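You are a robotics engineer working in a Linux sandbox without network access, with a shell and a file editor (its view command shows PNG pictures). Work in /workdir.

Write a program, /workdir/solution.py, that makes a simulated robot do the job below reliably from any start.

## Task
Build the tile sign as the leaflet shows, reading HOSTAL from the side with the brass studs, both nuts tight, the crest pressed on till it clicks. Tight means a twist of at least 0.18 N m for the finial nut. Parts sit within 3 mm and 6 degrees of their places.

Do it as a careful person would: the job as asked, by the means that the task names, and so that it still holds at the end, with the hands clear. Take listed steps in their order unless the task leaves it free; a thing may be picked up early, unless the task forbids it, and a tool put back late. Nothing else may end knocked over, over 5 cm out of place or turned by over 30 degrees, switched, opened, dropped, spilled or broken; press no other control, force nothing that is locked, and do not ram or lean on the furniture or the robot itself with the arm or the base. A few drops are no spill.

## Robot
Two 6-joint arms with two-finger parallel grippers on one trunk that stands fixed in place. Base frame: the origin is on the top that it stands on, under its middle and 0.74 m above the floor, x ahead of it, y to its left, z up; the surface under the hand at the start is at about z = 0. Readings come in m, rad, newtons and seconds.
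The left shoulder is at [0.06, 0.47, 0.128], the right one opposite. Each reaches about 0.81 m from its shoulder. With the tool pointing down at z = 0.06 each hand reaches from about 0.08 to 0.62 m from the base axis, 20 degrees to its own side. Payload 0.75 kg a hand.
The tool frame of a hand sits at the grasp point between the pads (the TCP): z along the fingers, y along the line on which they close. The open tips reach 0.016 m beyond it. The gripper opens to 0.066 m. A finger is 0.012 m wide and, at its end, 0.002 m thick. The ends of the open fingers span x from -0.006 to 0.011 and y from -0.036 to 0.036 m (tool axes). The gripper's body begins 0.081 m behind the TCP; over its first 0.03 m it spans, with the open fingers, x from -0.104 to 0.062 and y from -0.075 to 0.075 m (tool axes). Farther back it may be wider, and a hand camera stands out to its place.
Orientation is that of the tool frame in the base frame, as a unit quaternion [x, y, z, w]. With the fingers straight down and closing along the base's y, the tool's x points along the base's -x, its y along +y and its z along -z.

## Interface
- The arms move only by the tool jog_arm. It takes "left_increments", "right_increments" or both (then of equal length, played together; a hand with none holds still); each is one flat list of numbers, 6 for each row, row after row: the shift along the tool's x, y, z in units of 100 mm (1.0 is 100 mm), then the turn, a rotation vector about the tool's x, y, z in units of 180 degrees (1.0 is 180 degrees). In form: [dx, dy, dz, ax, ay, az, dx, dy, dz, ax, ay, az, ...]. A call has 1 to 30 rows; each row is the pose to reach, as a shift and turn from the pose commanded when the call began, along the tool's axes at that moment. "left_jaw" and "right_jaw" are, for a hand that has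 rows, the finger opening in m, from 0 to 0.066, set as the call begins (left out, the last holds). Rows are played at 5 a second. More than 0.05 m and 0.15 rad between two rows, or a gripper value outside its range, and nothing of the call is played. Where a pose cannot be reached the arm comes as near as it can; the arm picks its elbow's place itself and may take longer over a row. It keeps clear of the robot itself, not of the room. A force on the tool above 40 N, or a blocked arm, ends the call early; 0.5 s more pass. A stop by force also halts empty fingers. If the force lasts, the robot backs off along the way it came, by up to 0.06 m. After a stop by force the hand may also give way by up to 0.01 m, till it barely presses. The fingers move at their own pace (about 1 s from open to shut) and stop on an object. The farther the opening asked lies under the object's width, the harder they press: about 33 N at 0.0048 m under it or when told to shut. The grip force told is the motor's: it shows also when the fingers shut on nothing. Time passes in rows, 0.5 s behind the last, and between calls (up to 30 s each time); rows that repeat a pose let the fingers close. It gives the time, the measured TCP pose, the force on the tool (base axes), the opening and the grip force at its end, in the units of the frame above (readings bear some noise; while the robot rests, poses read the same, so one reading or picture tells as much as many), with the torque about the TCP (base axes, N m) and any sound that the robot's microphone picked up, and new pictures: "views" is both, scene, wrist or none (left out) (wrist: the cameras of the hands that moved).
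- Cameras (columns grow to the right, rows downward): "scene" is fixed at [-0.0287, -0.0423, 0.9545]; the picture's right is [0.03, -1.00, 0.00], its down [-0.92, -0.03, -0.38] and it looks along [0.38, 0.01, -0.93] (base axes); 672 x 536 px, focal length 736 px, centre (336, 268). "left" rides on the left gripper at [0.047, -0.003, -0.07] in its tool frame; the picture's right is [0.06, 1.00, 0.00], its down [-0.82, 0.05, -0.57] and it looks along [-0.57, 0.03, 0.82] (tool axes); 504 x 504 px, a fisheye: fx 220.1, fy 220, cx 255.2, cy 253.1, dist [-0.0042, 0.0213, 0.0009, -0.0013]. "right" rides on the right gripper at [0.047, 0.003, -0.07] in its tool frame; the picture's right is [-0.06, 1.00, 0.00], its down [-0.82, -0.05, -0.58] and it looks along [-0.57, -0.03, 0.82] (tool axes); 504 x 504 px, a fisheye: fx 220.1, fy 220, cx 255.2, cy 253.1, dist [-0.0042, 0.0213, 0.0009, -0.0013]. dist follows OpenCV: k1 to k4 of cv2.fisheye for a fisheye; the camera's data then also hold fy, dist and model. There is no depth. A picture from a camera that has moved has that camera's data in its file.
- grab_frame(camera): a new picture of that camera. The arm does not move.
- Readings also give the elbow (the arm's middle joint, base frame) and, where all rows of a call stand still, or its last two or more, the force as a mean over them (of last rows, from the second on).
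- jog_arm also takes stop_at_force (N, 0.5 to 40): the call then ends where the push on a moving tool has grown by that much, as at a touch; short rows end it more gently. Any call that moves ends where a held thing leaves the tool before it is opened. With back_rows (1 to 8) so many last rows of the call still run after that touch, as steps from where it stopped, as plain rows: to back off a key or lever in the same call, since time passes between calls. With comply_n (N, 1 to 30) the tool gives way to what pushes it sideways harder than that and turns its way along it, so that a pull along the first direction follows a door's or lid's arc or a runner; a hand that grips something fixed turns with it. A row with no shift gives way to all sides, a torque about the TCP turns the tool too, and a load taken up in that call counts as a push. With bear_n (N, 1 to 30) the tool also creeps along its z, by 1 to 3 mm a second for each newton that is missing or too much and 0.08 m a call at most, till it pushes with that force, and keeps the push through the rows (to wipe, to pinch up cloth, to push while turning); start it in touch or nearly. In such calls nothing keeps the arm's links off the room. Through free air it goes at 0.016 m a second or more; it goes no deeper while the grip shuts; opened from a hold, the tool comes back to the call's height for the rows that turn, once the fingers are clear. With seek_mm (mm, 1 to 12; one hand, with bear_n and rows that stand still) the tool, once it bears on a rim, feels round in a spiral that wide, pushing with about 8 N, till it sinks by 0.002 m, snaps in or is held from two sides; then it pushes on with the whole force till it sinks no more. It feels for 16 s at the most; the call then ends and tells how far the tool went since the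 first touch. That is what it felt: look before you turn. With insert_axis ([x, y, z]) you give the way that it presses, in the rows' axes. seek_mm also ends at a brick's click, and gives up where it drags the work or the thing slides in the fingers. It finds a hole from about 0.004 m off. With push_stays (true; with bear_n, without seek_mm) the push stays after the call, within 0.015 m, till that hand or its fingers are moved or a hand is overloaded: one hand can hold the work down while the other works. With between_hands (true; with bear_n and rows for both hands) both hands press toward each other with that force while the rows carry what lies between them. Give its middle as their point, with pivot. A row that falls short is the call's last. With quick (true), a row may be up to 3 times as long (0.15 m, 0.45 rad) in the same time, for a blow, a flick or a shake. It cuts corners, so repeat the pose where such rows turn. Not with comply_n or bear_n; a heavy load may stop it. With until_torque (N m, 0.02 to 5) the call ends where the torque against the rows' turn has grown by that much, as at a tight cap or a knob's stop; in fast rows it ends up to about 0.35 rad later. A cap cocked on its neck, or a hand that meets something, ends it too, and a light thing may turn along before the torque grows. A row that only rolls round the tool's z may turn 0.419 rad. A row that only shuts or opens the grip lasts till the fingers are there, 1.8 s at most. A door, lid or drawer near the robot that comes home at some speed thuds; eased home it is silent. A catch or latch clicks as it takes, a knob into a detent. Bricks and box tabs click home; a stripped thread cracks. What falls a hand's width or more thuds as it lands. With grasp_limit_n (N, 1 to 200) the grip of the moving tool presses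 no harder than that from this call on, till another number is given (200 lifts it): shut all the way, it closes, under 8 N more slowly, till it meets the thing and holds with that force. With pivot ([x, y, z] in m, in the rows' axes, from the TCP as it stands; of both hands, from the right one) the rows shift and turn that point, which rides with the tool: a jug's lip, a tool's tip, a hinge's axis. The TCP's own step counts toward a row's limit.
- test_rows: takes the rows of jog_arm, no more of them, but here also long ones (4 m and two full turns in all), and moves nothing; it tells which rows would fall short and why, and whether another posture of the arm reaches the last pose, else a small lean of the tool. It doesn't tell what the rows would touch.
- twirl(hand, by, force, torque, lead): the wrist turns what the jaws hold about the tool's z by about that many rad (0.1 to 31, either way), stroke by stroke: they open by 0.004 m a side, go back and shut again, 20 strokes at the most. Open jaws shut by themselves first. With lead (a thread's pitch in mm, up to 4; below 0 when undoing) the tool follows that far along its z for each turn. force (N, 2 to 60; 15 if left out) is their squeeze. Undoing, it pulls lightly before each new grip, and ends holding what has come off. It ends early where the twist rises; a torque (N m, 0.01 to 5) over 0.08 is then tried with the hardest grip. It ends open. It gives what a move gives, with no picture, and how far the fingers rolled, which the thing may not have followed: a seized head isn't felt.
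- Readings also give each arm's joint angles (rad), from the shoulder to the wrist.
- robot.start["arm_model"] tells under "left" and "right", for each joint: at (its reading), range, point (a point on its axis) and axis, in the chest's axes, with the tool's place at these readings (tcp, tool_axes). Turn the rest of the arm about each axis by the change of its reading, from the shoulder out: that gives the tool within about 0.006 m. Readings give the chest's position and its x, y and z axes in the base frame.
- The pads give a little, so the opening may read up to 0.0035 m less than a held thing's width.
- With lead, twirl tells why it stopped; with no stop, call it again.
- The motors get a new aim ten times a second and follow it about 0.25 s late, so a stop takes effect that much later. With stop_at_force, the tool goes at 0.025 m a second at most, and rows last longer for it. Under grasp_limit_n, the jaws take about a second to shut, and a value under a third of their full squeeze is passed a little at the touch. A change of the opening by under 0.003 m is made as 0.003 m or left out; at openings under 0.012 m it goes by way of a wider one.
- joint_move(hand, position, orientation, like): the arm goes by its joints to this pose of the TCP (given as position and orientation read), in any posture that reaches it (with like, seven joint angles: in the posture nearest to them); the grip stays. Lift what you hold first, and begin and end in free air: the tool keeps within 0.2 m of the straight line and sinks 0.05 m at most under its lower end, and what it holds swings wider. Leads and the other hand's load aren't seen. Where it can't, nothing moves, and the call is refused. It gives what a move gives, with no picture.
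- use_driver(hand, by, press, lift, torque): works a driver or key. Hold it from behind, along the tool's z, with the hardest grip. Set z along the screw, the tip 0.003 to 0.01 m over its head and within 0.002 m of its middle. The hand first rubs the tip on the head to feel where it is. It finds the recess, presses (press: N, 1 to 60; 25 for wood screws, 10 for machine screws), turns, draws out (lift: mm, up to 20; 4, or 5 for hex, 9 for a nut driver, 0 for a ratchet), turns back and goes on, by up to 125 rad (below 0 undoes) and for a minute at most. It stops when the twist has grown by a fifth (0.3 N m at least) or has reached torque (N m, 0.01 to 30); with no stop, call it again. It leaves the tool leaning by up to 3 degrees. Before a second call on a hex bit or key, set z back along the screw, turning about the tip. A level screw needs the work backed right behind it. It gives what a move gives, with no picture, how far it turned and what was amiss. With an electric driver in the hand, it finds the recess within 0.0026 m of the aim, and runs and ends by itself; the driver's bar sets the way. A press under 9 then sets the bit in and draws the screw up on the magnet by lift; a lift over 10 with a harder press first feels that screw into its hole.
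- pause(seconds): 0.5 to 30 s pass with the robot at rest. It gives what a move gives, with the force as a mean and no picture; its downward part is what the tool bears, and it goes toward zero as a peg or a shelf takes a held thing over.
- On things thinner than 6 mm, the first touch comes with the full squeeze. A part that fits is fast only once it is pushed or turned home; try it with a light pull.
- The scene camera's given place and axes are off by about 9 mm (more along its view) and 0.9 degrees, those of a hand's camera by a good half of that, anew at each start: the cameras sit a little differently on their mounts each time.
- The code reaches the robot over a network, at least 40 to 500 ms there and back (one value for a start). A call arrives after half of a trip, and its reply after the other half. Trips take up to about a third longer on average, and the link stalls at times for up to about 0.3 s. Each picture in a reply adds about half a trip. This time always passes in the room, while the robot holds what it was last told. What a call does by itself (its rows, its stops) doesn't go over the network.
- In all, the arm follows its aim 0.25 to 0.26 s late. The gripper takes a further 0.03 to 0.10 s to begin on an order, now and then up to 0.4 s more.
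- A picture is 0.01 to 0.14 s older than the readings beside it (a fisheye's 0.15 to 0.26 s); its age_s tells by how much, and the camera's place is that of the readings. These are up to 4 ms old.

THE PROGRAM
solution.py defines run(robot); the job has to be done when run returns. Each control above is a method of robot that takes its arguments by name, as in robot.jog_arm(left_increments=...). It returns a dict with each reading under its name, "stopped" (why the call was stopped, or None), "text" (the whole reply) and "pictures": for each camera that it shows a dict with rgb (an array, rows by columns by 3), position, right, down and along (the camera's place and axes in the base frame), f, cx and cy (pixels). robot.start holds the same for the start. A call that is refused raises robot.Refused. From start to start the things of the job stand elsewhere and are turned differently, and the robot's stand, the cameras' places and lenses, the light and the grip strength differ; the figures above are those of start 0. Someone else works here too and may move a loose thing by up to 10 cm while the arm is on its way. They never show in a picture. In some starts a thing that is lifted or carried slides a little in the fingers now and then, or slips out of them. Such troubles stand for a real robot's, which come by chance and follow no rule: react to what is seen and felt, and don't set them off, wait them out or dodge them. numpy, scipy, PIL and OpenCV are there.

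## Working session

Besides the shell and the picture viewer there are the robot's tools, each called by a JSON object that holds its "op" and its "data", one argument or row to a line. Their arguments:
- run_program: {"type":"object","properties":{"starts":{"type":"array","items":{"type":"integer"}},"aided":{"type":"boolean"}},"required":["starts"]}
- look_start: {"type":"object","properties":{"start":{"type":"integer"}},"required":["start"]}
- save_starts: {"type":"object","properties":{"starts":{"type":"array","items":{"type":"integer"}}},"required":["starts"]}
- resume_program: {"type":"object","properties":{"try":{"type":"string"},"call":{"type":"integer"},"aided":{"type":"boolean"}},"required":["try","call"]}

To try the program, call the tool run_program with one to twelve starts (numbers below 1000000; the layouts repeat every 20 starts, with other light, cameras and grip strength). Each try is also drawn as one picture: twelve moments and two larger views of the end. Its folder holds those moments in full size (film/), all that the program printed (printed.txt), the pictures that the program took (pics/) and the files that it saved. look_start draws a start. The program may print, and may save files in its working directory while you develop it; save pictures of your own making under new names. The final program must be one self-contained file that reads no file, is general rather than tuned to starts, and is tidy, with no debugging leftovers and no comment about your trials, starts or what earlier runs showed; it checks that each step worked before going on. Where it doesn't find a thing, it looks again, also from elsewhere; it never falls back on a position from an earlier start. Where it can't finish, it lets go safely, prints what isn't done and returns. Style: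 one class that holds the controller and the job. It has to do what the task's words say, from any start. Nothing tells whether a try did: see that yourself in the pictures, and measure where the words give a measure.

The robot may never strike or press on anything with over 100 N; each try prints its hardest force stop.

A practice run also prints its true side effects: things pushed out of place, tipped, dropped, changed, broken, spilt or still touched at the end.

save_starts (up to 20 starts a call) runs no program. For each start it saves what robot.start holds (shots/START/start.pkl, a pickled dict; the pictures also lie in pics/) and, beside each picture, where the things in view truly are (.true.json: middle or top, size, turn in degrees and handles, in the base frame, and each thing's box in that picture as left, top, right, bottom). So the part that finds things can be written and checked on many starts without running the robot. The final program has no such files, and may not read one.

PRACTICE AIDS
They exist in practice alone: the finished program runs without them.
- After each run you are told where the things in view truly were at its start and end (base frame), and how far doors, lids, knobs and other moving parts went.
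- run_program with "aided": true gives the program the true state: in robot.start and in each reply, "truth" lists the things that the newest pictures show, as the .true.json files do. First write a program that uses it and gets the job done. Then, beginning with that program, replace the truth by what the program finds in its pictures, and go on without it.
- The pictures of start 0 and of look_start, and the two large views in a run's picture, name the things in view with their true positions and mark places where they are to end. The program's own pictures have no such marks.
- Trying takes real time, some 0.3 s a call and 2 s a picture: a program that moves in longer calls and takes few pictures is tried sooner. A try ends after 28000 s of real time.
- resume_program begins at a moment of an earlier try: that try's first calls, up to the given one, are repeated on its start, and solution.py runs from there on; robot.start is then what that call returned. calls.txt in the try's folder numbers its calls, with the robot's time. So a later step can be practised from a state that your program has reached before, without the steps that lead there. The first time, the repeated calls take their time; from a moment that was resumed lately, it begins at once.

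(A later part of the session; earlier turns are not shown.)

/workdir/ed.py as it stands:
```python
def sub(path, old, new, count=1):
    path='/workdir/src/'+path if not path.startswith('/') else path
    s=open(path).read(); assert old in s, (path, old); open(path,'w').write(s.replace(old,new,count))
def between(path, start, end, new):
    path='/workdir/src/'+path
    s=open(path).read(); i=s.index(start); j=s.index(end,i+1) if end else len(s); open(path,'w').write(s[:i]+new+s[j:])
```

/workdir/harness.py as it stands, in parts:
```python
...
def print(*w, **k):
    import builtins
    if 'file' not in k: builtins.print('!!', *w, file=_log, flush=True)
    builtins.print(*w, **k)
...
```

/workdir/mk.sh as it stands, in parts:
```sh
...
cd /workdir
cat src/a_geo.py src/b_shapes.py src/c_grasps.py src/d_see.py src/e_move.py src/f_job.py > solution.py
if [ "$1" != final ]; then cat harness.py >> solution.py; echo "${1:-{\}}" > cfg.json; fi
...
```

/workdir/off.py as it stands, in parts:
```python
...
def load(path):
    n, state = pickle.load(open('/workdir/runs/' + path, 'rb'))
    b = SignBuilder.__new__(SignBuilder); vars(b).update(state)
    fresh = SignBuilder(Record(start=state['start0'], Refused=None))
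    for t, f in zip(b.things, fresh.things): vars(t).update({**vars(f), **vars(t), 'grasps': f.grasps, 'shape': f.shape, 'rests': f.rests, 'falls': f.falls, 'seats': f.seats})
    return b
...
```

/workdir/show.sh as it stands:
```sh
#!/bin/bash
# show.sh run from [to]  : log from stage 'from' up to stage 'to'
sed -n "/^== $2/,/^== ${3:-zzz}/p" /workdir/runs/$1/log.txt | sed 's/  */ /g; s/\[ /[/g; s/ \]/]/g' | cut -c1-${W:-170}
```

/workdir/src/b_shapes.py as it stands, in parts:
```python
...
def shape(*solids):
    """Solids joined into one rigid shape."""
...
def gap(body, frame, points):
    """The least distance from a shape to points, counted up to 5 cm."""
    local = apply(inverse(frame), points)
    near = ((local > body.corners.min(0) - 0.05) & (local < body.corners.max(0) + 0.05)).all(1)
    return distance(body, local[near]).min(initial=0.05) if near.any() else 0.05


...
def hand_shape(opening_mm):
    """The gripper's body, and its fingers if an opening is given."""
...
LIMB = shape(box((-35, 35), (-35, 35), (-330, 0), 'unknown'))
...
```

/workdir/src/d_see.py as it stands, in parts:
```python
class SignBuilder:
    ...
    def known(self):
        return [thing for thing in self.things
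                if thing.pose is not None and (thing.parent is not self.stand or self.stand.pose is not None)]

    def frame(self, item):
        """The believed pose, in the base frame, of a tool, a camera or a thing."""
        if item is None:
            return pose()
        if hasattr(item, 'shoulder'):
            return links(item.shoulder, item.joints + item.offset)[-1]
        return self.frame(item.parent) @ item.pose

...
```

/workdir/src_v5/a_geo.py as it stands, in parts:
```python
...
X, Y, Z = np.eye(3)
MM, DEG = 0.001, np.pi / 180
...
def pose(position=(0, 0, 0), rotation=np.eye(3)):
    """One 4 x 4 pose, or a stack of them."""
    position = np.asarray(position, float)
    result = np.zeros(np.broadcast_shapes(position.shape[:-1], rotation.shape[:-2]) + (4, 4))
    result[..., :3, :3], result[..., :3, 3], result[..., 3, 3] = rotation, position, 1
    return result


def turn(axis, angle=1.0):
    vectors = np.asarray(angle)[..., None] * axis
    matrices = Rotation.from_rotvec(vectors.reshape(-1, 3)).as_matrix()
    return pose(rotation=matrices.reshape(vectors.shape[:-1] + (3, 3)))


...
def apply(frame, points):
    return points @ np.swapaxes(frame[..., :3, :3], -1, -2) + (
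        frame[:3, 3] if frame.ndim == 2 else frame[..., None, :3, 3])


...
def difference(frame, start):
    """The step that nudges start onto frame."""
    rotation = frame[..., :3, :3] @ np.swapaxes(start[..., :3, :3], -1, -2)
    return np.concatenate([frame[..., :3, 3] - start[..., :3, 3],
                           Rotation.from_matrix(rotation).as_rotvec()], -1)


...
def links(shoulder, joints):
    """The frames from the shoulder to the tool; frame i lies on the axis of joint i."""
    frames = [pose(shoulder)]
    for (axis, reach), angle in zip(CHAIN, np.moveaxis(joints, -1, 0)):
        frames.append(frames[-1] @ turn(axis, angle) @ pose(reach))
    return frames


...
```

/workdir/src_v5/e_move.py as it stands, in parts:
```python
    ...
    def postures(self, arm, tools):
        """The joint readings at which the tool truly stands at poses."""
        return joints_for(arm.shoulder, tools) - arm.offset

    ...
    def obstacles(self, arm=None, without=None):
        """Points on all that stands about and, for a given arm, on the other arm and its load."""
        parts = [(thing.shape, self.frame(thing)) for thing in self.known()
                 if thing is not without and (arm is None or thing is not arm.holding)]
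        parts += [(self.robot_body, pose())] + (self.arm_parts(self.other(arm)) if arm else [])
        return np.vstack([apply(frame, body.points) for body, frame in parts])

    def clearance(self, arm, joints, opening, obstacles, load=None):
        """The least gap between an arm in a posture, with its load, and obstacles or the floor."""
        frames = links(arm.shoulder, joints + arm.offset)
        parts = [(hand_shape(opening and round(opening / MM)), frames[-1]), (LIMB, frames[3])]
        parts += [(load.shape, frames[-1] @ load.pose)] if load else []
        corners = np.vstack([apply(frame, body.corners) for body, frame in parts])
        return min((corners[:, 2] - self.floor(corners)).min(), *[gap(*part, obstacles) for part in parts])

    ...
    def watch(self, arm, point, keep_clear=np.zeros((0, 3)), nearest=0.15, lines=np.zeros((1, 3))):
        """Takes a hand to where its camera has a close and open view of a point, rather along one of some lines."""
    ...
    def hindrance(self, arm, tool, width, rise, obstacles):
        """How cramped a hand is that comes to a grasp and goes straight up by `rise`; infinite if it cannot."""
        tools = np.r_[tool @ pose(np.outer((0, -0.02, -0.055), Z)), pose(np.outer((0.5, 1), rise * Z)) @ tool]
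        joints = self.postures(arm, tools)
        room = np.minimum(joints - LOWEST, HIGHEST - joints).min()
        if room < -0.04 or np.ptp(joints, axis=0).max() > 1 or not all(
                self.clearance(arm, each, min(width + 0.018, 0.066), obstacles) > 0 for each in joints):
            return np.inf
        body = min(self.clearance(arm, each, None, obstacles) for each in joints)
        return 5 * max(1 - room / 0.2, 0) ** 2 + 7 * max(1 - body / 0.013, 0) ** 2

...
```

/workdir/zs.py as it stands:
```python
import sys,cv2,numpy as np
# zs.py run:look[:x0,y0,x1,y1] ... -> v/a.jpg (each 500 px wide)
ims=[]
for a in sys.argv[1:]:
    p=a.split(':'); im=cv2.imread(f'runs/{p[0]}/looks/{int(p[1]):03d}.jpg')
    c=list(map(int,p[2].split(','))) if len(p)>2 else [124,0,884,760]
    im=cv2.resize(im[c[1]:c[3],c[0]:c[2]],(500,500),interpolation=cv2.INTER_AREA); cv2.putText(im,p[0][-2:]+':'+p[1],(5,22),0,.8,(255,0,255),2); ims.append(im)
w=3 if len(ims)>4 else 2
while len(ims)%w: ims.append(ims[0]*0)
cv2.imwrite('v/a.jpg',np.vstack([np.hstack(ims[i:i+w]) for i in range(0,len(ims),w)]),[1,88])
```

```bash
cd /workdir; W=190 ./show.sh 040_start166 'L at' 'bar at' | grep -v 'refit' | head -120
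```

```text
== L at call 281 clock 589.7 real 561
 plan L r:start:15 r:air:50 l:air:43 l:goal:75
 #282 travel l to[217.7 361. 253.6] q[-35. -31. 114. 1. 97. -36.] droop[-3.5 -2.1 11. 2.1 0.7 0.1]
 #283 jaws r 26.0 -> 24.8 0.0N
 #285 travel r to[317.6 -179.1 119.3] q[54. 17. 91. -13. 87. -36.] droop[-3.4 10.6 8.4 2.4 3.2 -7.]
 #286 look70 r stand:93/218 L:95/58
 #287 reach r by[-2.2 -5. -30.4] err[-0.4 1.1 -2.][-0.1 -0.4 0.] F[-0.4 0.8 1.3]
 #288 look71 r stand:82/201 L:71/45
 #289 reach r by[0.7 -6.4 -19.] err[-1.6 0.7 -1.1][-0. 0.2 -0.2] F[0.4 1.1 1.7]
 #290 reach r by[1.7 -2.2 -4.7] err[1.4 0.4 1.3][0.2 0.1 -0.3] F[0.5 1. 1.]
 #291 reach r by[-1.4 -0.4 -1.3] err[1.5 -0.8 -0.3][-0.3 -0. 0.4] F[0.2 1.4 0.7]
 #292 reach r by[-1.5 0.8 0.3] err[-1.3 -0.4 -0.7][0.2 0.1 -0.] F[1.8 1.9 -1.]
 #293 reach r by[1.3 0.4 0.7] err[-1.4 -0.6 0.1][-0.1 -0.1 -0.2] F[-1.2 -2.1 -0.1]
 #294 reach r by[1.4 0.6 -0.1] err[0.5 0.1 0.2][-0.1 0.1 0.2] F[-2.5 -1.7 -0.7]
 #295 jaws r 0.0 -> 7.1 33.0N
 #296 reach r by[0. 0. 40.] err[0.7 -0.6 -0.9][0.1 -0. -0.1] F[-0.2 -0.1 -1.8]
 plan L r:start:15 r:air:82 l:air:35 l:goal:75
 #299 travel r to[297.1 17.8 249.3] q[43. 36. 64. 79. 95. 114.] droop[0.2 18.9 9.6 -9.2 -0.1 4.1]
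 #300 look72 r stand:84/167 L:93/28 L@[80.5 -11.7 228.2][-50.6 -46.7 9.4]
 #301 travel l to[262.8 57.4 340.3] q[-78. -3. 83. 37. 66. -55.] droop[-6.8 17.9 4.5 -8.8 13.4 0.1]
 #302 look73 l stand:90/241 L:81/86 L@[78.3 -8.9 228.1][-51.1 -46.7 9.4]
 #303 jaws l 26.0 -> 24.8 0.1N
 #304 travel l to[339.9 58.7 321.9] q[-44. 25. 44. -35. 101. -9.] droop[2.2 12.8 11.1 4.8 1.3 -0.9]
 #305 look74 l stand:87/260 L:98/44 L@[79.2 -9.6 228.7][-50.9 -46.1 9.5]
 #306 reach l by[-18.1 -17.1 -20.7] err[-0.9 -0.3 -2.5][0. 0.4 0.2] F[3.5 -3.4 2.5]
 #307 look75 l stand:91/223 L:100/27 L@[78.9 -9.5 228.1][-50.9 -46.2 9.5]
 #308 reach l by[-5.1 -10.5 -15.9] err[-0.4 0.1 7.1][-0.3 -0.4 -0.2] F[1.3 -2.1 1.5]
 #309 reach l by[0.4 -0.1 -7.1] err[-0. -0.1 -0.][-0. -0.1 -0.3] F[2.1 -1.6 0.8]
 #310 reach l by[-1.4 -2.9 -5.2] err[0.9 0.4 -2.7][0.4 0.1 0.3] F[2.2 -3.2 2.]
 #311 reach l by[-0.9 -0.4 2.7] err[-0.5 -0.5 -1.7][-0.1 0.1 -0.2] F[0.3 -0.9 -0.7]
 #312 reach l by[0.5 0.5 1.7] err[0.1 0.5 -1.][0.2 -0.1 -0.2] F[-0.1 -0.5 -1.2]
 #313 jaws l 0.0 -> 7.1 32.8N
 #314 jaws r 24.8 -> 24.8 0.0N
 #315 reach r by[39.6 -37.3 8.2] err[-0.3 -0.1 -1.1][0.3 -0. 0.] F[-4.6 -3.1 0.1]
 #316 travel r to[217.8 -358.4 252.5] q[35. -31. 114. -3. 99. 35.] droop[3.6 12.6 5.2 0.5 4. 1.3]
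 plan L l:start:35 l:goal:75
 #318 travel l to[321.1 211.8 193.8] q[-17. -9. 138. -92. 63. 125.] droop[1.3 3.8 4.6 15.2 -1.2 -7.]
 #319 look76 l stand:78/172 L:74/69 L@[-2.7 -143.2 111.2][-0.3 0.2 -0.1]
 #320 reach l by[-2.1 -3.1 -5.3] err[0.9 0.2 -3.2][0.1 0.3 0.3] F[-0.8 0.8 0.8]
 #321 travel r to[309.1 108.2 225.9] q[70. 28. 59. -14. 51. 50.] droop[2.8 13.7 29.3 -2.4 -4.1 4.6]
 #322 look77 r stand:93/430 L:77/112 L@[-0.2 -142. 100.2][-0.7 -0.2 0.2]
 #323 reach l by[-0.2 -1.3 4.6] err[-1.1 0.2 1.5][-0.1 -0.2 -0.1] F[-0.8 0.4 -1.9]
 #324 reach l by[1.1 -0.2 -5.5] err[0.6 -0. -0.8][0.2 0.4 0.2] F[1.1 -0.6 0.4]
 #325 creep l to[-1.9 -1.5 -0.6 -2.3 -1.6 -0.7] [0. 0.4 -0.4] F[-0.2 -0.8 0.3]
 #326 look78 l stand:70/195 L:84/38 L@[2.8 -138.6 97.6][-0.2 -0.3 0.1]
 #327 look79 r stand:94/424 L:78/111 L@[2.8 -138.9 97.7][-0.2 -0.3 0.1]
 #328 creep l to[-0.1 0.8 -0.3 0.4 0.9 -0.6] [0.2 0.5 0.5] F[-2.4 0.3 -0.1]
 #329 creep l to[0.9 0.2 0.5 1.2 0.3 0.2] [0.3 0.4 0.4] F[-1.8 1.2 -0.5]
 #330 reach l by[-1.5 0.1 6.6] err[-1.1 0.8 2.4][-0.2 -0.5 -0.1] F[0.4 0.2 -2.4]
 #331 creep l to[-0.4 -0.6 -2.5 -0.2 -0.5 -2.4] [-0.1 0. 0.2] F[0.4 -0.1 0.2]
 #332 creep l to[-0.2 0.1 -0.6 -0.5 0.1 -0.6] [-0. 0.2 -0.3] F[-3.1 -0.1 -0.1]
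 #333 creep l to[1.4 0.4 0.8 1.6 0.4 1.] [-0.2 -0.1 0.2] F[0.7 -0.2 1.3]
 #334 reach l by[-1.3 -0.6 6.2] err[-1.2 -1.1 3.1][0.1 -0.4 -0.1] F[-0.7 -0.8 -2.2]
 #335 creep l to[-0.4 0.3 -3.3 -0.5 0.3 -3.3] [0. 0.1 -0.1] F[0.3 -0.4 1.]
 #336 creep l to[0.9 0.7 3.5 1. 0.7 3.7] [-0.2 -0.3 0.1] F[-1.7 -0.9 -2.]
 #337 creep l to[-0.6 0.2 -2.3 -0.5 0.2 -2.6] [0.3 0.2 0.1] F[0.5 -0.1 0.7]
 #338 creep l to[-1.1 -1.2 -0.4 -1.3 -1.2 -0.4] [0. 0.1 -0.2] F[-0.4 -0.4 1.4]
 #339 creep l to[-0.4 -0.4 -0.9 -0.5 -0.4 -0.9] [-0. 0.2 -0.] F[0.9 -0.5 1.3]
 #340 creep l to[0.5 -0.4 -1.4 0.4 -0.4 -1.4] [-0. 0.2 -0.] F[-0.2 -0.8 0.8]
 #341 creep l to[0.4 -0.4 -1.2 0.4 -0.4 -1.2] [0. 0.2 0.] F[0.6 0. 0.5]
 #342 creep l to[0.7 -0.7 -0.8 0.6 -0.7 -0.7] [-0.1 0.2 -0.2] F[0.1 -0.3 1.3]
 #343 creep l to[0.7 -0.7 1. 0.6 -0.7 1.3] [-0.4 0.2 -0.2] F[-0.1 1.9 3.5]
 #344 creep l to[0.9 -0.7 4.1 0.9 -0.7 5.] [-1. 0. 0.] F[-4.7 4.9 7.9]
 #345 creep l to[1.4 -1.1 6.6 1.7 -1. 8.7] [-2.3 -0.5 0.3] F[-5.8 9.2 12.3]
 #346 look80 l stand:79/159 L@[-1.2 -139.3 68.4][2.2 0.1 0.3]
 #347 look81 r stand:93/414 L:82/88 L@[-1.2 -139.8 68.6][1.7 -0.1 0.3]
 #348 reach l by[0. 0. 31.6] err[-0. 0.1 1.9][-0.3 -0.8 0.3] F[-0.1 0.2 -2.]
 #349 reach l by[-0.8 -1.9 3.4] err[-0.4 -0.2 1.9][-0.4 -0.7 -0.2] F[-0.9 -0.1 -3.3]
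 #350 reach l by[0.4 0.2 -5.9] err[0.4 -0.9 -3.3][0.2 0.7 0.] F[0.5 0.2 0.1]
 #351 creep l to[-1. 0.7 -1.5 -1.1 0.7 -1.9] [0.3 0.7 -0.1] F[1.1 -0.2 -1.2]
 #352 look82 l stand:79/176 L:86/22 L@[1.4 -140.1 97.4][-0.3 -0.6 -0.1]
 #353 look83 r stand:92/415 L:79/113 L@[1.5 -140.3 97.4][-0.4 -0.6 -0.2]
 #354 creep l to[-0.3 0.4 1.4 -0.3 0.4 1.2] [0.2 0.7 0.1] F[-0.4 -0.3 0.4]
 #355 creep l to[1.2 0.1 0.9 1.3 0.1 0.8] [0.1 0.5 0.1] F[-0.3 -0.2 0.9]
 #356 reach l by[-1.7 0.1 6.1] err[-0.6 0.7 3.1][-0.2 -0.4 0.1] F[0. -0.2 -3.]
 #357 creep l to[-1.9 -1.4 -2.5 -2.2 -1.5 -2.6] [0.1 0. -0.3] F[-0.4 1. 2.3]
 #358 creep l to[0.3 0. -0.3 0.1 0. -0.3] [-0.1 0.2 -0.2] F[-3.1 1. -0.6]
 #359 creep l to[0.6 0.3 -0.4 0.6 0.3 -0.2] [-0.2 0. -0.] F[-0.4 -0.1 0.9]
 #360 creep l to[-1.1 -0.1 0.3 -1.3 -0.1 0.2] [0. 0.1 -0.3] F[-0.3 0.3 0.2]
 #361 creep l to[-1.1 -0.9 1.2 -1.4 -1. 1.1] [0.1 0.1 -0.4] F[0.2 0.4 1.1]
 #362 creep l to[0.2 -0.5 0.6 0.1 -0.5 0.5] [0.2 -0.2 -0.2] F[0.7 0.3 0.9]
 #363 creep l to[0.1 -0.4 1.5 -0.3 -0.4 1.3] [0.3 -0.1 -0.5] F[-0.8 -0.7 0.7]
 #364 creep l to[0.1 -0.2 0.9 -0.1 -0.2 0.7] [0.3 -0.1 -0.2] F[0.3 0.4 1.2]
 #365 creep l to[0.2 -0.2 1.3 0. -0.2 1.1] [0.3 -0.1 -0.2] F[-1.1 0.6 1.4]
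 #366 creep l to[0.3 -0.7 1.1 0. -0.7 1.] [0.1 -0. -0.3] F[-1.5 0.7 2.1]
 #367 creep l to[0.6 -0.6 0.8 0.5 -0.6 0.7] [0.2 -0.2 -0.2] F[-1.2 0.5 1.3]
 #368 look84 l stand:88/166 L@[-0.3 -140.1 61.1][-0. 0.1 -0.2]
 #369 look85 r stand:93/390 L:79/80 L@[-0.2 -140. 61.1][-0.4 0. -0.4]
 #370 reach l by[-0.4 0.5 -14.2] err[-0.4 -0.2 1.1][0.2 -0. 0.1] F[-0.9 0. 1.4]
 #371 reach l by[0.4 0.2 -18.1] err[-0.3 -0. 5.2][-0.6 -0.3 0.] F[-4.5 7. 9.4]
 #372 ** jog_arm {'stopped': 'stopped in row 7 (left hand): the force on the tool passed its limit at 42 N (the readings are from after the stop); the commanded pose is now the measured one'
!! L: the left arm was stopped: stopped in row 7 (left hand): the force on the tool passed its limit at 42 N (the readings are from after the stop); the commanded pose is now the measured on
 #375 jaws l 0.0 -> 7.1 33.0N
 #376 reach l by[0. 0. 90.] err[-2.4 -0.1 2.2][0. -0.6 -0.2] F[-0.3 0.6 -1.9]
 #377 jaws r 66.0 -> 65.4 0.1N
 plan L l:start:79 l:goal:76
 #378 travel r to[221.6 -358. 260.3] q[35. -30. 114. -3. 100. 35.] droop[3.2 4.6 1.1 1.1 0.7 3.6]
 #379 travel l to[320.7 209.8 190.8] q[-17. -8. 139. -95. 63. 127.] droop[2.7 18.5 7.6 6.2 2.1 1.5]
 #380 look86 l stand:73/160 L:82/57 L@[-0.6 -140.2 110.9][-0.1 0.3 0.1]
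 #381 reach l by[-0.2 -0.1 -4.9] err[-0.6 -0. 0.7][0.3 0.2 0.1] F[0.9 0.8 0.5]
 #382 travel r to[262.3 135.9 222.] q[77. 30. 57. -25. 51. 7.] droop[2.2 18.2 17.5 0.2 6.4 2.6]
 #383 look87 r stand:95/321 L:88/106 L@[1.7 -141.6 104.9][-2.2 -0.5 -0.3]
 #384 reach l by[0.8 1.2 -0.6] err[0.3 -0.4 -0.3][0. -0.2 -0.1] F[-0.4 0.4 1.1]
 #385 reach l by[-0.4 0.4 -3.7] err[0.3 0.1 0.7][-0.2 -0.2 0.] F[0.7 -0.2 0.6]
 #386 creep l to[0.4 0.6 -1. 0.6 0.6 -0.9] [-0.1 -0.2 0.2] F[0. -0.6 1.3]
 #387 look88 l stand:69/155 L:75/61 L@[-0.9 -140.4 97.][0.3 0.1 0.6]
 #388 look89 r stand:96/315 L:83/110 L@[-0.9 -140.8 96.9][0.2 0.2 0.6]
 #389 creep l to[-1.1 0.3 -0.7 -0.9 0.4 -0.6] [-0. -0.1 0.3] F[0.3 0.5 0.]
 #390 creep l to[-1.3 -0.1 0.2 -1.1 -0.1 0.3] [-0. 0. 0.2] F[-0.9 -0.1 -0.5]
 #391 reach l by[1.2 0. 6.7] err[0. 0.3 3.2][0. -0.5 0.1] F[0. -0.5 -2.2]
 #392 creep l to[-0.8 -0.3 -3.4 -0.8 -0.3 -3.3] [-0. -0.2 -0.] F[-1. 0.4 0.2]
 #393 creep l to[1.8 0.2 4.6 1.7 0.2 4.8] [-0.1 -0.8 -0.] F[0.7 -0.4 -3.3]
 #394 creep l to[-0.5 -0.4 -4. -0.3 -0.4 -3.8] [-0.2 -0.1 0.2] F[1. 1.1 1.4]
 #395 creep l to[-1.1 0.1 -1.6 -1. 0.2 -1.8] [0.2 0.3 0.1] F[1.4 0.5 -1.2]
 #396 creep l to[-0.6 1. -1.1 -0.5 1. -1.4] [0.3 0.7 0.2] F[-1. 0.1 -0.7]
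 #397 creep l to[-0.4 0.7 0.3 -0.3 0.7 -0.3] [0.6 0.8 0.2] F[0.3 0.9 0.7]
 #398 creep l to[-0.2 -0.3 0.4 -0.1 -0.3 -0.2] [0.6 0.8 0.2] F[0.4 0. 0.8]
 #399 creep l to[0.1 0.3 -0.4 0.1 0.3 -1.1] [0.7 0.9 -0.1] F[0.6 0.1 -0.1]
 #400 creep l to[0.6 0.4 0.3 0.5 0.4 -0.3] [0.7 0.7 -0.1] F[-2.1 -0.4 0.9]
 #401 creep l to[0.6 0.4 0.6 0.5 0.4 -0.2] [0.8 0.8 -0.1] F[0.2 0. 1.5]
```

```bash
cd /workdir; cat > /tmp/e.py <<'E'
from ed import *
sub('e_move.py', """        tools = np.r_[tool @ pose(np.outer((0, -0.02, -0.055), Z)), pose(np.outer((0.5, 1), rise * Z)) @ tool]
        joints = self.postures(arm, tools)
""", """        tools = np.r_[tool @ pose(np.outer((0, -0.02, -0.055), Z)), pose(np.outer((0, 0.5, 1), rise * Z)) @ tool]
        joints, openings = self.postures(arm, tools), np.repeat((min(width + 0.018, 0.066), width), 3)
""")
sub('e_move.py', """                self.clearance(arm, each, min(width + 0.018, 0.066), obstacles) > 0 for each in joints):""",
"""                self.clearance(arm, each, opening, obstacles) > 0 for each, opening in zip(joints, openings)):""")
E
PYTHONPATH=. python /tmp/e.py; for r in 108 109; do W=190 ./show.sh 040_start$r 'second nut at' 'crest at' | grep -B14 -A5 'fell short' | head -40; echo; done
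```

```text
== second nut at call 548 clock 971.6 real 867
 #550 travel l to[218.6 361. 259.7] q[-34. -31. 115. 1. 97. -35.] droop[-2.4 4.3 5.3 0.3 0.9 -1.3]
 #551 travel r to[222.9 -352.1 129.6] q[81. -17. 143. -47. 82. 101.] droop[3.6 8.8 6.8 10. 1.6 5.]
 #552 look142 r stand:96/198 first nut@[0.1 177.1 97.8][-0.1 0. -0.1]
 #553 ** jog_arm {'right hand out of reach, approached as far as the arm can': "row 15 (row 15: the arm would meet the robot's body; short by 0.01 m and 0.14 rad)"}
!! second nut: the right arm fell short of its aim
 #557 jaws r 83.8 -> 65.8 0.1N
 #558 reach r by[18. -12.6 50.4] err[-0.5 -2.8 -2.7][-0.4 0.4 0.5] F[-2.6 0.8 -0.1]
 #559 jaws l 66.0 -> 65.9 0.1N
 #560 jaws r 66.0 -> 65.8 0.0N
 #562 travel r to[215.9 -329.6 92.6] q[88. -10. 148. -51. 75. 59.] droop[-2.8 15.9 3.2 4.7 -3.2 -2.1]

== second nut at call 537 clock 1058.4 real 860
 #539 travel l to[216.5 362.2 254.7] q[-34. -31. 115. -2. 99. -32.] droop[-3.7 -1. 7.3 -0.4 1.6 -4.2]
 #540 travel r to[208.8 -268.4 90.3] q[87. -5. 138. -46. 74. 62.] droop[0.5 7.4 8.8 6.2 -2.5 -5.9]
 #541 look116 r stand:91/402 bar:57/68 first:36/22 first nut@[0.1 176.9 97.8][0.4 0.3 -0.]
 #542 ** jog_arm {'right hand out of reach, approached as far as the arm can': "row 16 (row 16: the arm would meet the robot's body; short by 0.001 m and 0.122 rad)"}
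!! second nut: the right arm fell short of its aim
 #546 jaws r 84.0 -> 66.0 0.0N
 #547 reach r by[18.9 -3.9 51.5] err[0.2 -0.1 0.6][-0.4 -0. -0.3] F[-0.5 0.4 -1.8]
 #548 jaws l 66.0 -> 66.0 0.0N
 #549 jaws r 66.0 -> 66.0 0.1N
 #550 travel r to[221.4 -272.7 100.9] q[85. 2. 132. -45. 84. 101.] droop[2.2 7.9 11.3 5.7 -3.3 -0.8]
```

```bash
cd /workdir; grep -h '^!! ' runs/03[0-9]_*/log.txt runs/04*/log.txt | grep -v 'calls\|built' | sed 's/^!! [^:]*: //; s/the \(H\|O\|S\|T\|A\|L\) /the TILE /; s/\(first\|second\) nut/nut/; s/left\|right/X/g; s/[0-9]\+/N/g' | cut -c1-90 | sort | uniq -c | sort -rn; grep -c 'would meet' runs/0[34]*/log.txt | grep -v ':0'; grep -h 'out of reach, appr' runs/0[34]*/log.txt | cut -c1-200
```

```text
     18 no chain of grasps takes the crest to its place
     15 the TILE slipped out of the fingers
     13 no chain of grasps takes the nut to its place
      9 the TILE was not found
      8 no chain of grasps takes the TILE to its place
      7 the fingers slid off the nut
      7 the TILE is not where it seemed to be
      5 the nut is not where it was seen
      5 the bar slipped out of the fingers
      5 the X arm was stopped: stopped in row N (X hand): the force on the tool passed its limit a
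      4 the nut slipped out of the fingers
      4 the crest slipped out of the fingers
      3 there is no free way for the X arm
      3 the bar does not sit in its place
      3 H, O, S, T, A, L, bar, nut, second nut, crest.
      2 the X arm fell short of its aim
      2 crest.
      2 a pose is out of the X arm's reach
      2 !! nes = self.sightings(paint, clues, N)
      1 there is no room to take the nut this way
      1 there is no room to take the TILE this way
      1 the fingers missed the nut
      1 the crest would not go in
      1 the TILE would not go in
      1 the TILE is not where it was seen
      1 nut, crest.
      1 T, A, L, bar, nut, second nut, crest.
      1 O, S, T, A, L, bar, nut, second nut, crest.
runs/040_start108/log.txt:1
runs/040_start109/log.txt:1
   #607 ** jog_arm {'right hand out of reach, approached as far as the arm can': 'row 20 (row 20: joint 5 at its end (1 is at the shoulder); short by 0.034 m and 0.087 rad)'}
   #553 ** jog_arm {'right hand out of reach, approached as far as the arm can': "row 15 (row 15: the arm would meet the robot's body; short by 0.01 m and 0.14 rad)"}
   #542 ** jog_arm {'right hand out of reach, approached as far as the arm can': "row 16 (row 16: the arm would meet the robot's body; short by 0.001 m and 0.122 rad)"}
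```

```bash
cd /workdir; grep -B7 -A4 'no free way' runs/040_start109/log.txt | sed 's/  */ /g' | cut -c1-170 | head -50; echo; grep -B6 -A3 'no room' runs/040_start173/log.txt runs/040_start107/log.txt -h| sed 's/  */ /g' | cut -c1-170; echo;  grep -B30 'would not go in' runs/040_start107/log.txt | sed 's/  */ /g' | cut -c1-170
```

```text
 #388 jaws r 43.0 -> 43.0 0.1N
 #389 reach r by[-39.1 -14.6 35.8] err[ 1.8 -1.7 2.2][ 0.3 -0. 0. ] F[-0.2 0.4 -2.5]
 #390 jaws l 66.0 -> 65.8 0.1N
 #391 jaws r 66.0 -> 66.0 0.1N
 #392 look91 l stand:96/207 bar:100/65 bar@[-0.5 -0.6 90.3][-0.3 0.2 -0. ]
== first nut at call 392 clock 773.0 real 674
 #394 travel r to[ 218.9 -361.3 252.7] q[ 34. -31. 115. 2. 97. 36.] droop[ 4.6 -3.3 12.5 1.9 -0.9 0.2]
!! first nut: there is no free way for the left arm
 #396 jaws l 83.8 -> 65.8 0.2N
 #398 jaws l 66.0 -> 65.8 0.0N
 #399 jaws r 66.0 -> 66.0 0.0N
!! first nut: there is no free way for the left arm
 #401 jaws l 83.8 -> 65.8 0.0N
 #403 jaws l 66.0 -> 65.8 0.0N
 #404 jaws r 66.0 -> 66.0 0.2N
!! first nut: there is no free way for the left arm
 #406 jaws l 83.8 -> 65.8 0.1N
 #408 jaws l 66.0 -> 65.8 0.0N
 #409 jaws r 66.0 -> 66.0 0.1N
 #412 travel l to[429.1 79.6 153.2] q[-49. 23. 76. 8. 63. -40.] droop[-0.9 19. 12.1 -5.4 -2. 3.9]

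 #568 jaws r 44.0 -> 43.9 0.1N
 #570 travel r to[ 300.3 -119.5 86.9] q[55. 17. 95. 1. 69. 47.] droop[-0.7 13.5 12.2 -3. -1.8 0.5]
 #571 look141 r stand:70/253 secon:68/62
 refit 0.65/60
 refit 0.72/64
 refit 0.75/52
!! second nut: there is no room to take the second nut this way
 #574 jaws r 61.9 -> 62.0 0.0N
 #575 reach r by[-0.4 -0.3 55. ] err[-0.2 0.2 -0.3][0.1 0.1 0. ] F[-0.1 0.7 -0.6]
 #576 jaws l 66.0 -> 65.7 0.1N

 refit 0.78/58
 #728 look161 l stand:100/205 crest:82/78 first:44/18 crest@[ -0.7 -0.8 152. ][ 0.2 -1.2 1. ]
 #729 look162 r stand:85/151 crest:87/242 crest@[ -1. -0.7 153.1][ 0.2 -1.3 1. ]
 #730 reach r by[0. 0. 8.6] err[-0.1 -1.2 -2.5][-0.4 -0.1 0.1] F[ 0.2 -0.2 -1.3]
 #731 reach r by[2.5 1.8 6.7] err[-0.7 -3. -1.4][-0.4 -0.1 0.3] F[-1.9 -3.5 -0.2]
 #732 reach r by[ 0.6 3. -2.6] err[ 0.6 -0.1 1.1][ 0. -0. 0.] F[-1.8 -4.2 -2.6]
 #733 creep r to[ 0.5 0.4 -0.4 0.7 0.4 -0.3] [ 0.3 0.1 -0.6] F[-0.4 0.2 0.4]
 refit 0.71/68
 refit 0.69/72
 refit 0.69/72
 #734 look163 l stand:98/210 crest:79/73 crest@[ 2.7 -0.4 157.8][ 0.1 0.4 -0.5]
 #735 look164 r stand:80/123 crest:87/246 crest@[ 2.2 -0.3 158.4][ 0.2 0.2 -0.7]
 #736 creep r to[-1. 2.6 0.6 -0.9 2.6 0.7] [ 0.1 0.1 -0.2] F[-0.5 0.4 0.5]
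 #737 creep r to[ 0. 1.1 -0.8 0.1 1.1 -0.8] [ 0.1 0.1 -0.1] F[ 0.4 4.4 -1.3]
 #738 reach r by[-0.1 -1.1 7.8] err[ 1.1 -0.8 -0.6][-0.1 -0. -0. ] F[ 0.1 1.2 -1.3]
 #739 creep r to[ 0.1 -1.1 0.6 0.1 -1.1 0.6] [ 0.1 0.1 -0.1] F[ 0.2 -0.2 0. ]
 #740 creep r to[-1.6 0.3 -0.6 -1.5 0.3 -0.6] [-0. 0.1 -0.2] F[ 0.4 -1.3 0. ]
 #741 creep r to[ 1.5 -0.7 -0.9 1.5 -0.7 -0.9] [-0.1 0.1 0. ] F[ 0.5 -0.6 0.9]
 #742 reach r by[-1.5 0.6 7.9] err[-1.1 -0.7 0. ][-0.1 -0. 0.1] F[ 0.9 -0.5 -2.8]
 #743 creep r to[-0.3 0.7 2. -0.3 0.7 2. ] [ 0.2 -0.1 -0. ] F[ 0. -1. -0.8]
 #744 creep r to[-0.4 1.5 0.3 -0.3 1.5 0.4] [ 0.3 0.1 -0.1] F[0.1 0.4 0.8]
 #745 creep r to[-0.2 0.7 -0.5 -0.2 0.7 -0.3] [ 0.3 0.1 -0.1] F[-1.1 1. 0. ]
 #746 creep r to[0.7 0.4 3.3 0.7 0.4 3.4] [ 0.4 -0.3 0. ] F[-0.5 0.7 2.5]
 #747 creep r to[3. 0.5 7.5 2.9 0.5 7.6] [ 0.3 -1.4 0.3] F[-1.8 0.4 6.4]
 refit 0.84/74
 refit 0.89/75
 refit 0.56/64
 #748 look165 l stand:100/205 crest:84/76 crest@[ 2.5 0.6 152.7][ 0.2 -0.3 0.4]
 #749 look166 r stand:81/128 crest:83/252 crest@[ 2.4 0.1 153.1][ 0.6 -0.3 0.4]
 #750 reach r by[0. 0. 8.6] err[ 0.2 -2. -1.9][-0.3 -0.2 -0.1] F[ 0.2 -0.6 -2.3]
!! crest: the crest would not go in
```

```bash
cd /workdir; W=190 ./show.sh 040_start107 'crest at' | grep 'look\|plan\|!!\|\*\*' | cut -c1-150; grep -A2 'crest at' runs/040_start107/log.txt | head -1; tail -2 runs/040_start107/log.txt | cut -c1-700
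```

```text
 plan crest r:start:5 r:board:8 r:board:37 r:goal:60
 #604 look131 r crest:88/163
 #606 look132 r crest:87/187
 plan crest r:start:5 r:board:8 r:board:37 r:goal:60
 #612 look133 r crest:89/218 crest@[-76.1 -339.5 54.8][-21.4 94.6 19.3]
 #619 look134 r stand:100/23 crest:88/193
 plan crest r:start:36 r:goal:60
 #622 look135 r crest:87/177
 #624 look136 r crest:87/187
 plan crest r:start:37 r:goal:60
 #633 look137 r stand:84/116 crest:87/250 crest@[-4.5 1.6 169.3][0.2 -1.3 0.3]
 #637 look138 l stand:98/215 crest:85/88 crest@[-1.6 0.5 168.1][0.5 0.7 -0.]
 #641 look139 l stand:100/209 crest:76/71 crest@[-0.9 -0.9 159.4][-0.4 -0.2 0.4]
 #642 look140 r stand:80/130 crest:83/240 crest@[-0.9 -1.8 160.5][0.3 -0.2 0.4]
 #647 look141 l stand:100/205 crest:60/55 first:46/26 crest@[-1.6 -1.7 151.8][0.1 -0.9 0.4]
 #648 look142 r stand:84/152 crest:85/245 crest@[-1.6 -1.6 153.3][0.6 -0.8 0.5]
 #654 look143 l stand:100/206 crest:70/67 crest@[-0.2 -0.2 160.1][-0.1 -0.1 0.5]
 #655 look144 r stand:83/121 crest:87/247 crest@[-0.2 -0.5 160.6][0.2 -0.1 0.5]
 #660 look145 l stand:100/207 crest:71/55 crest@[-0.4 -2. 151.6][0.1 -2. 0.2]
 #661 look146 r stand:83/140 crest:87/247 crest@[-0.3 -1. 153.4][0.4 -2. 0.3]
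 #666 look147 l stand:100/207 crest:84/69 crest@[-0.8 0.5 159.9][0.3 0.1 0.]
 #667 look148 r stand:83/133 crest:86/246 crest@[-0.9 0.4 160.3][0.4 0.1 -0.1]
 #672 look149 l stand:100/201 crest:78/54 crest@[-3.9 -1.9 150.7][-0.4 -2.9 0.8]
 #673 look150 r stand:85/157 crest:88/246 crest@[-3. -0.9 153.3][-0.3 -2.8 1.]
 #678 look151 l stand:100/209 crest:83/77 crest@[1.6 -1.2 157.2][0.4 0.9 -0.2]
 #679 look152 r stand:82/152 crest:88/247 crest@[1.4 -1. 157.6][0.2 0.7 -0.3]
 #692 look153 l stand:100/205 crest:82/67 crest@[0.2 -0.3 153.2][0.7 -1.4 -1.6]
 #693 look154 r stand:84/152 crest:85/237 crest@[-0.3 -1.9 153.2][1.2 -1.3 -1.5]
 #698 look155 l stand:100/200 crest:75/65 crest@[-2.1 0.9 159.4][0.4 0.4 0.2]
 #699 look156 r stand:83/144 crest:88/242 crest@[-2. 0.9 160.3][0.9 0.3 0.4]
 #708 look157 l stand:100/203 crest:71/73 crest@[0.9 0.4 152.9][0.5 0.1 0.8]
 #709 look158 r stand:82/142 crest:86/242 crest@[0.9 -0.4 153.2][0.9 0.1 0.7]
 #714 look159 l stand:100/202 crest:77/56 crest@[-1.9 -0.6 159.2][-0.2 -0.4 -0.3]
 #715 look160 r stand:82/138 crest:88/242 crest@[-2.1 -0.5 159.5][-0.1 -0.4 -0.2]
 #728 look161 l stand:100/205 crest:82/78 first:44/18 crest@[-0.7 -0.8 152.][0.2 -1.2 1.]
 #729 look162 r stand:85/151 crest:87/242 crest@[-1. -0.7 153.1][0.2 -1.3 1.]
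 #734 look163 l stand:98/210 crest:79/73 crest@[2.7 -0.4 157.8][0.1 0.4 -0.5]
 #735 look164 r stand:80/123 crest:87/246 crest@[2.2 -0.3 158.4][0.2 0.2 -0.7]
 #748 look165 l stand:100/205 crest:84/76 crest@[2.5 0.6 152.7][0.2 -0.3 0.4]
 #749 look166 r stand:81/128 crest:83/252 crest@[2.4 0.1 153.1][0.6 -0.3 0.4]
!! crest: the crest would not go in
 plan crest r:start:61 r:goal:60
 #757 look167 r stand:74/65 crest:88/250 crest@[-1.2 -2.5 174.3][-0.1 -0.3 0.1]
 #760 look168 l stand:97/220 crest:90/58 crest@[1.3 -1. 171.3][0.2 -0.9 0.4]
 #764 look169 l stand:99/216 crest:76/58 crest@[-0.6 -1.4 159.9][0. 0.2 0.1]
 #765 look170 r stand:80/132 crest:81/247 crest@[-1.1 -2.2 160.3][0.3 0.1 -0.3]
 #778 look171 l stand:99/193 crest:74/47 crest@[0.4 -0.7 152.6][0.2 -1.3 0.2]
 #779 look172 r stand:82/144 crest:84/249 crest@[0. -1.8 152.8][0.3 -1.2 -0.1]
 #784 look173 l stand:98/211 crest:93/57 crest@[-0.9 -0.2 161.4][0.1 -0.2 0.5]
 #785 look174 r stand:79/130 crest:87/246 crest@[-1.4 -1.8 160.6][0.1 -0.1 0.4]
 #790 look175 l stand:99/201 crest:77/44 crest@[-1.3 -1.1 153.7][0.4 0.3 0.4]
 #791 look176 r stand:84/152 crest:87/255 crest@[-1.4 -1.3 153.][0.2 0.4 0.5]
 #796 look177 l stand:98/211 crest:62/53 crest@[-0.6 -3. 159.6][0.1 0.1 -0.4]
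 #797 look178 r stand:78/123 crest:88/252 crest@[-0.7 -2.7 159.8][0.2 0.1 -0.4]
 #802 look179 l stand:99/198 crest:88/51 crest@[0.3 1.3 154.5][-0.2 -2.8 0.7]
 #803 look180 r stand:82/135 crest:87/255 crest@[-0.2 -1.3 153.1][0.9 -2.6 0.8]
 #808 look181 l stand:99/207 crest:81/54 crest@[-1.1 -0.3 159.4][0.4 0.4 -0.2]
 #809 look182 r stand:82/137 crest:89/250 crest@[-1.6 -0.3 159.6][0.5 0.3 -0.5]
 #822 look183 l stand:100/199 crest:69/45 crest@[-2.4 -2.6 152.7][0.1 0.9 -0.9]
 #823 look184 r stand:86/159 crest:88/255 crest@[-2.4 -1.1 153.1][-0.2 0.9 -0.6]
 #828 look185 l stand:97/208 crest:83/54 crest@[0.4 -1.8 157.7][-0.8 -1.7 1.2]
 #829 look186 r stand:80/125 crest:90/255 crest@[-0.1 -4.1 156.9][-0.3 -1.6 1.3]
 #834 look187 l stand:100/199 crest:75/53 crest@[-0.5 0.1 153.1][0.8 -2.8 0.7]
 #835 look188 r stand:83/129 crest:88/254 crest@[-0.9 -0.2 153.2][0.8 -2.8 0.3]
 #841 look189 l stand:99/216 bar:53/17 crest:92/53 crest@[-2. -3.1 159.6][0.1 0.2 0.]
 #842 look190 r stand:81/140 crest:87/251 crest@[-2.3 -3.4 159.9][0.3 0.2 -0.2]
 #847 look191 l stand:100/200 crest:86/36 first:43/21 crest@[-1.4 -3.4 145.7][-0. 1.4 -0.8]
 #848 look192 r stand:86/177 crest:88/258 crest@[-1.3 -3.3 145.3][-0.1 1.5 -0.6]
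 #853 ** jog_arm {'heard': 'snap'}
 #857 look193 l stand:99/230 crest:86/96 crest@[-1. -1.5 139.][-0.2 -1.4 -1.2]
!! The sign is built.
!! calls 859 looks 193 real 1136
== crest at call 599 clock 1038.5 real 891
end bar@[-0.9 -1.9 91.1][ -0.7   0.2 180. ] H@[ -0.2 139.6  14.9][ 0.  -0.4  0.8] O@[ 0.2 85.2 14.6][-0.1 -0.   0.6] S@[ 1.4 28.8 13.9][-0.2 -0.1 -0. ] T@[  1.5 -29.1  14.1][ 0.  -0.1  0.4] A@[  0.6 -84.6  14.6][-0.  -0.2 -0.3] L@[  -0.2 -141.1   15.1][ 0.1  0.1 -0.7] crest@[ -1.   -1.5 139. ][-0.2 -1.4 -1.2] first nut@[  -0.1 -178.5   98. ][-0.2 -0.5  0. ] second nut@[ -0.5 176.4  99.7][ 0.9  0.2 -0.4]
!! calls 859 looks 193 real 1136
```

```bash
cd /workdir; cat > /tmp/a.py <<'E'
import sys; sys.path.insert(0,'/workdir')
from off import *
np.set_printoptions(suppress=True, precision=2, linewidth=200)
b = load('040_start109/ck_first_nut.pkl')
print([(t.name, (b.frame(t)[:3,3]/MM).round()) for t in (b.leaflet, *b.nuts)], difference(b.frame(b.leaflet), pose())[3:]/DEG)
b.follow = lambda *a, **k: None
arm=b.arms[0]; b.arms[1].joints=b.postures(b.arms[1], pose((0.22,-0.36,0.25))@turn(Y,np.pi))
print('start', arm.joints/DEG, b.frame(arm)[:3,3], b.clearance(arm, arm.joints, arm.opening, b.obstacles(arm)))
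tr=b.travel
def travel(arm, goal):
    t=links(arm.shoulder, goal+arm.offset)[-1]
    print(goal/DEG, t[:3,3]/MM, t[:3,2], b.clearance(arm, goal, arm.opening, b.obstacles(arm)), end=' ')
    try: tr(arm, goal); print('ok')
    except RuntimeError as e: print(e)
b.travel=travel
point=apply(b.frame(b.nuts[0]), b.nuts[0].shape.centres[0])
for k in range(8): b.watch(arm, point, nearest=0.17, lines=X[None])
E
python /tmp/a.py
```

```text
[('leaflet', array([645.,  14.,   2.])), ('first nut', array([429.,  66.,  12.])), ('second nut', array([ 255., -332.,   12.]))] [ 0.11  1.42 -0.77]
start [-57.83  45.83  39.45  -0.55  97.65  32.43] [0.35 0.   0.12] 0.02223359363640151
[-48.41  10.83  92.6    7.22  50.31 -38.62] [407.1  104.95 167.37] [ 0.39 -0.29 -0.87] 0.05 there is no free way for the left arm
[-48.93  15.31  90.93  11.    49.98 -55.85] [418.09  99.79 140.85] [ 0.41 -0.23 -0.88] 0.04020726338348125 there is no free way for the left arm
[-51.44  23.81  77.63  14.13  62.19 -49.17] [425.98  76.73 134.94] [ 0.38 -0.11 -0.92] 0.047079225248750835 there is no free way for the left arm
[-58.22  19.63  80.75  25.53  65.74 -65.82] [394.35  74.59 162.79] [ 0.5  -0.04 -0.87] 0.04570371563576029 there is no free way for the left arm
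[-58.99  19.3   80.43  26.19  66.73 -65.23] [390.1   73.2  167.85] [ 0.5  -0.04 -0.86] 0.04517922946738179 there is no free way for the left arm
[-62.65  31.91  58.46  29.24  87.41 -71.09] [387.04  46.91 176.76] [ 0.48  0.16 -0.86] 0.04892485965577847 there is no free way for the left arm
[-57.35   3.72 101.16  23.91  46.88 -36.97] [363.08  99.98 186.86] [ 0.53 -0.28 -0.8 ] 0.04557863647407691 there is no free way for the left arm
[-52.67  31.04  66.63  16.17  72.36 -51.8 ] [432.66  65.81 126.72] [ 0.35 -0.   -0.94] 0.04018439191323072 there is no free way for the left arm
```

```bash
cd /workdir; python zs.py 040_start107:141:300,150,700,550 040_start107:142 040_start107:191:300,150,700,550 040_start107:192; cat > /tmp/a.py <<'E'
import sys; sys.path.insert(0,'/workdir')
from off import *
np.set_printoptions(suppress=True, precision=1, linewidth=200)
b = load('040_start109/ck_first_nut.pkl')
arm=b.arms[0]; b.arms[1].joints=b.postures(b.arms[1], pose((0.22,-0.36,0.25))@turn(Y,np.pi))
obs=b.obstacles(arm)
for h in np.arange(0,0.5,0.03):
    j=arm.joints+h*np.array((0,-1,0,0,np.cos(arm.joints[3]),0)); fr=links(arm.shoulder,j+arm.offset)
    print(round(h,2), fr[-1][:3,3]/MM, round(b.clearance(arm,j,arm.opening,obs)/MM,1), round(gap(LIMB,fr[3],obs)/MM,1), [(t.name,round(gap(hand_shape(66),fr[-1],apply(b.frame(t),t.shape.points))/MM)) for t in b.known() if gap(hand_shape(66),fr[-1],apply(b.frame(t),t.shape.points))<0.04])
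E
python /tmp/a.py
```

```text
0.0 [352.2   0.1 118.5] 22.2 50.0 [('stand', 24), ('bar', 22), ('S', 29), ('T', 28), ('A', 28)]
0.03 [349.1   5.2 135.1] 19.2 50.0 [('stand', 33), ('bar', 19), ('S', 27), ('T', 25), ('A', 32)]
0.06 [345.7  10.7 151.5] 23.4 50.0 [('bar', 23), ('S', 33), ('T', 32)]
0.09 [342.1  16.6 167.7] 29.7 50.0 [('bar', 30)]
0.12 [338.1  22.9 183.7] 45.6 50.0 []
0.15 [334.   29.6 199.5] 50.0 50.0 []
0.18 [329.6  36.7 215. ] 50.0 50.0 []
0.21 [324.9  44.3 230.3] 50.0 50.0 []
0.24 [320.   52.2 245.3] 50.0 50.0 []
0.27 [314.9  60.4 260. ] 50.0 50.0 []
0.3 [309.5  69.1 274.4] 50.0 50.0 []
0.33 [303.9  78.1 288.5] 50.0 50.0 []
0.36 [298.1  87.5 302.3] 50.0 50.0 []
0.39 [292.1  97.2 315.7] 50.0 50.0 []
0.42 [285.9 107.2 328.8] 50.0 50.0 []
0.45 [279.5 117.6 341.5] 50.0 50.0 []
0.48 [272.8 128.3 353.9] 50.0 50.0 []
```

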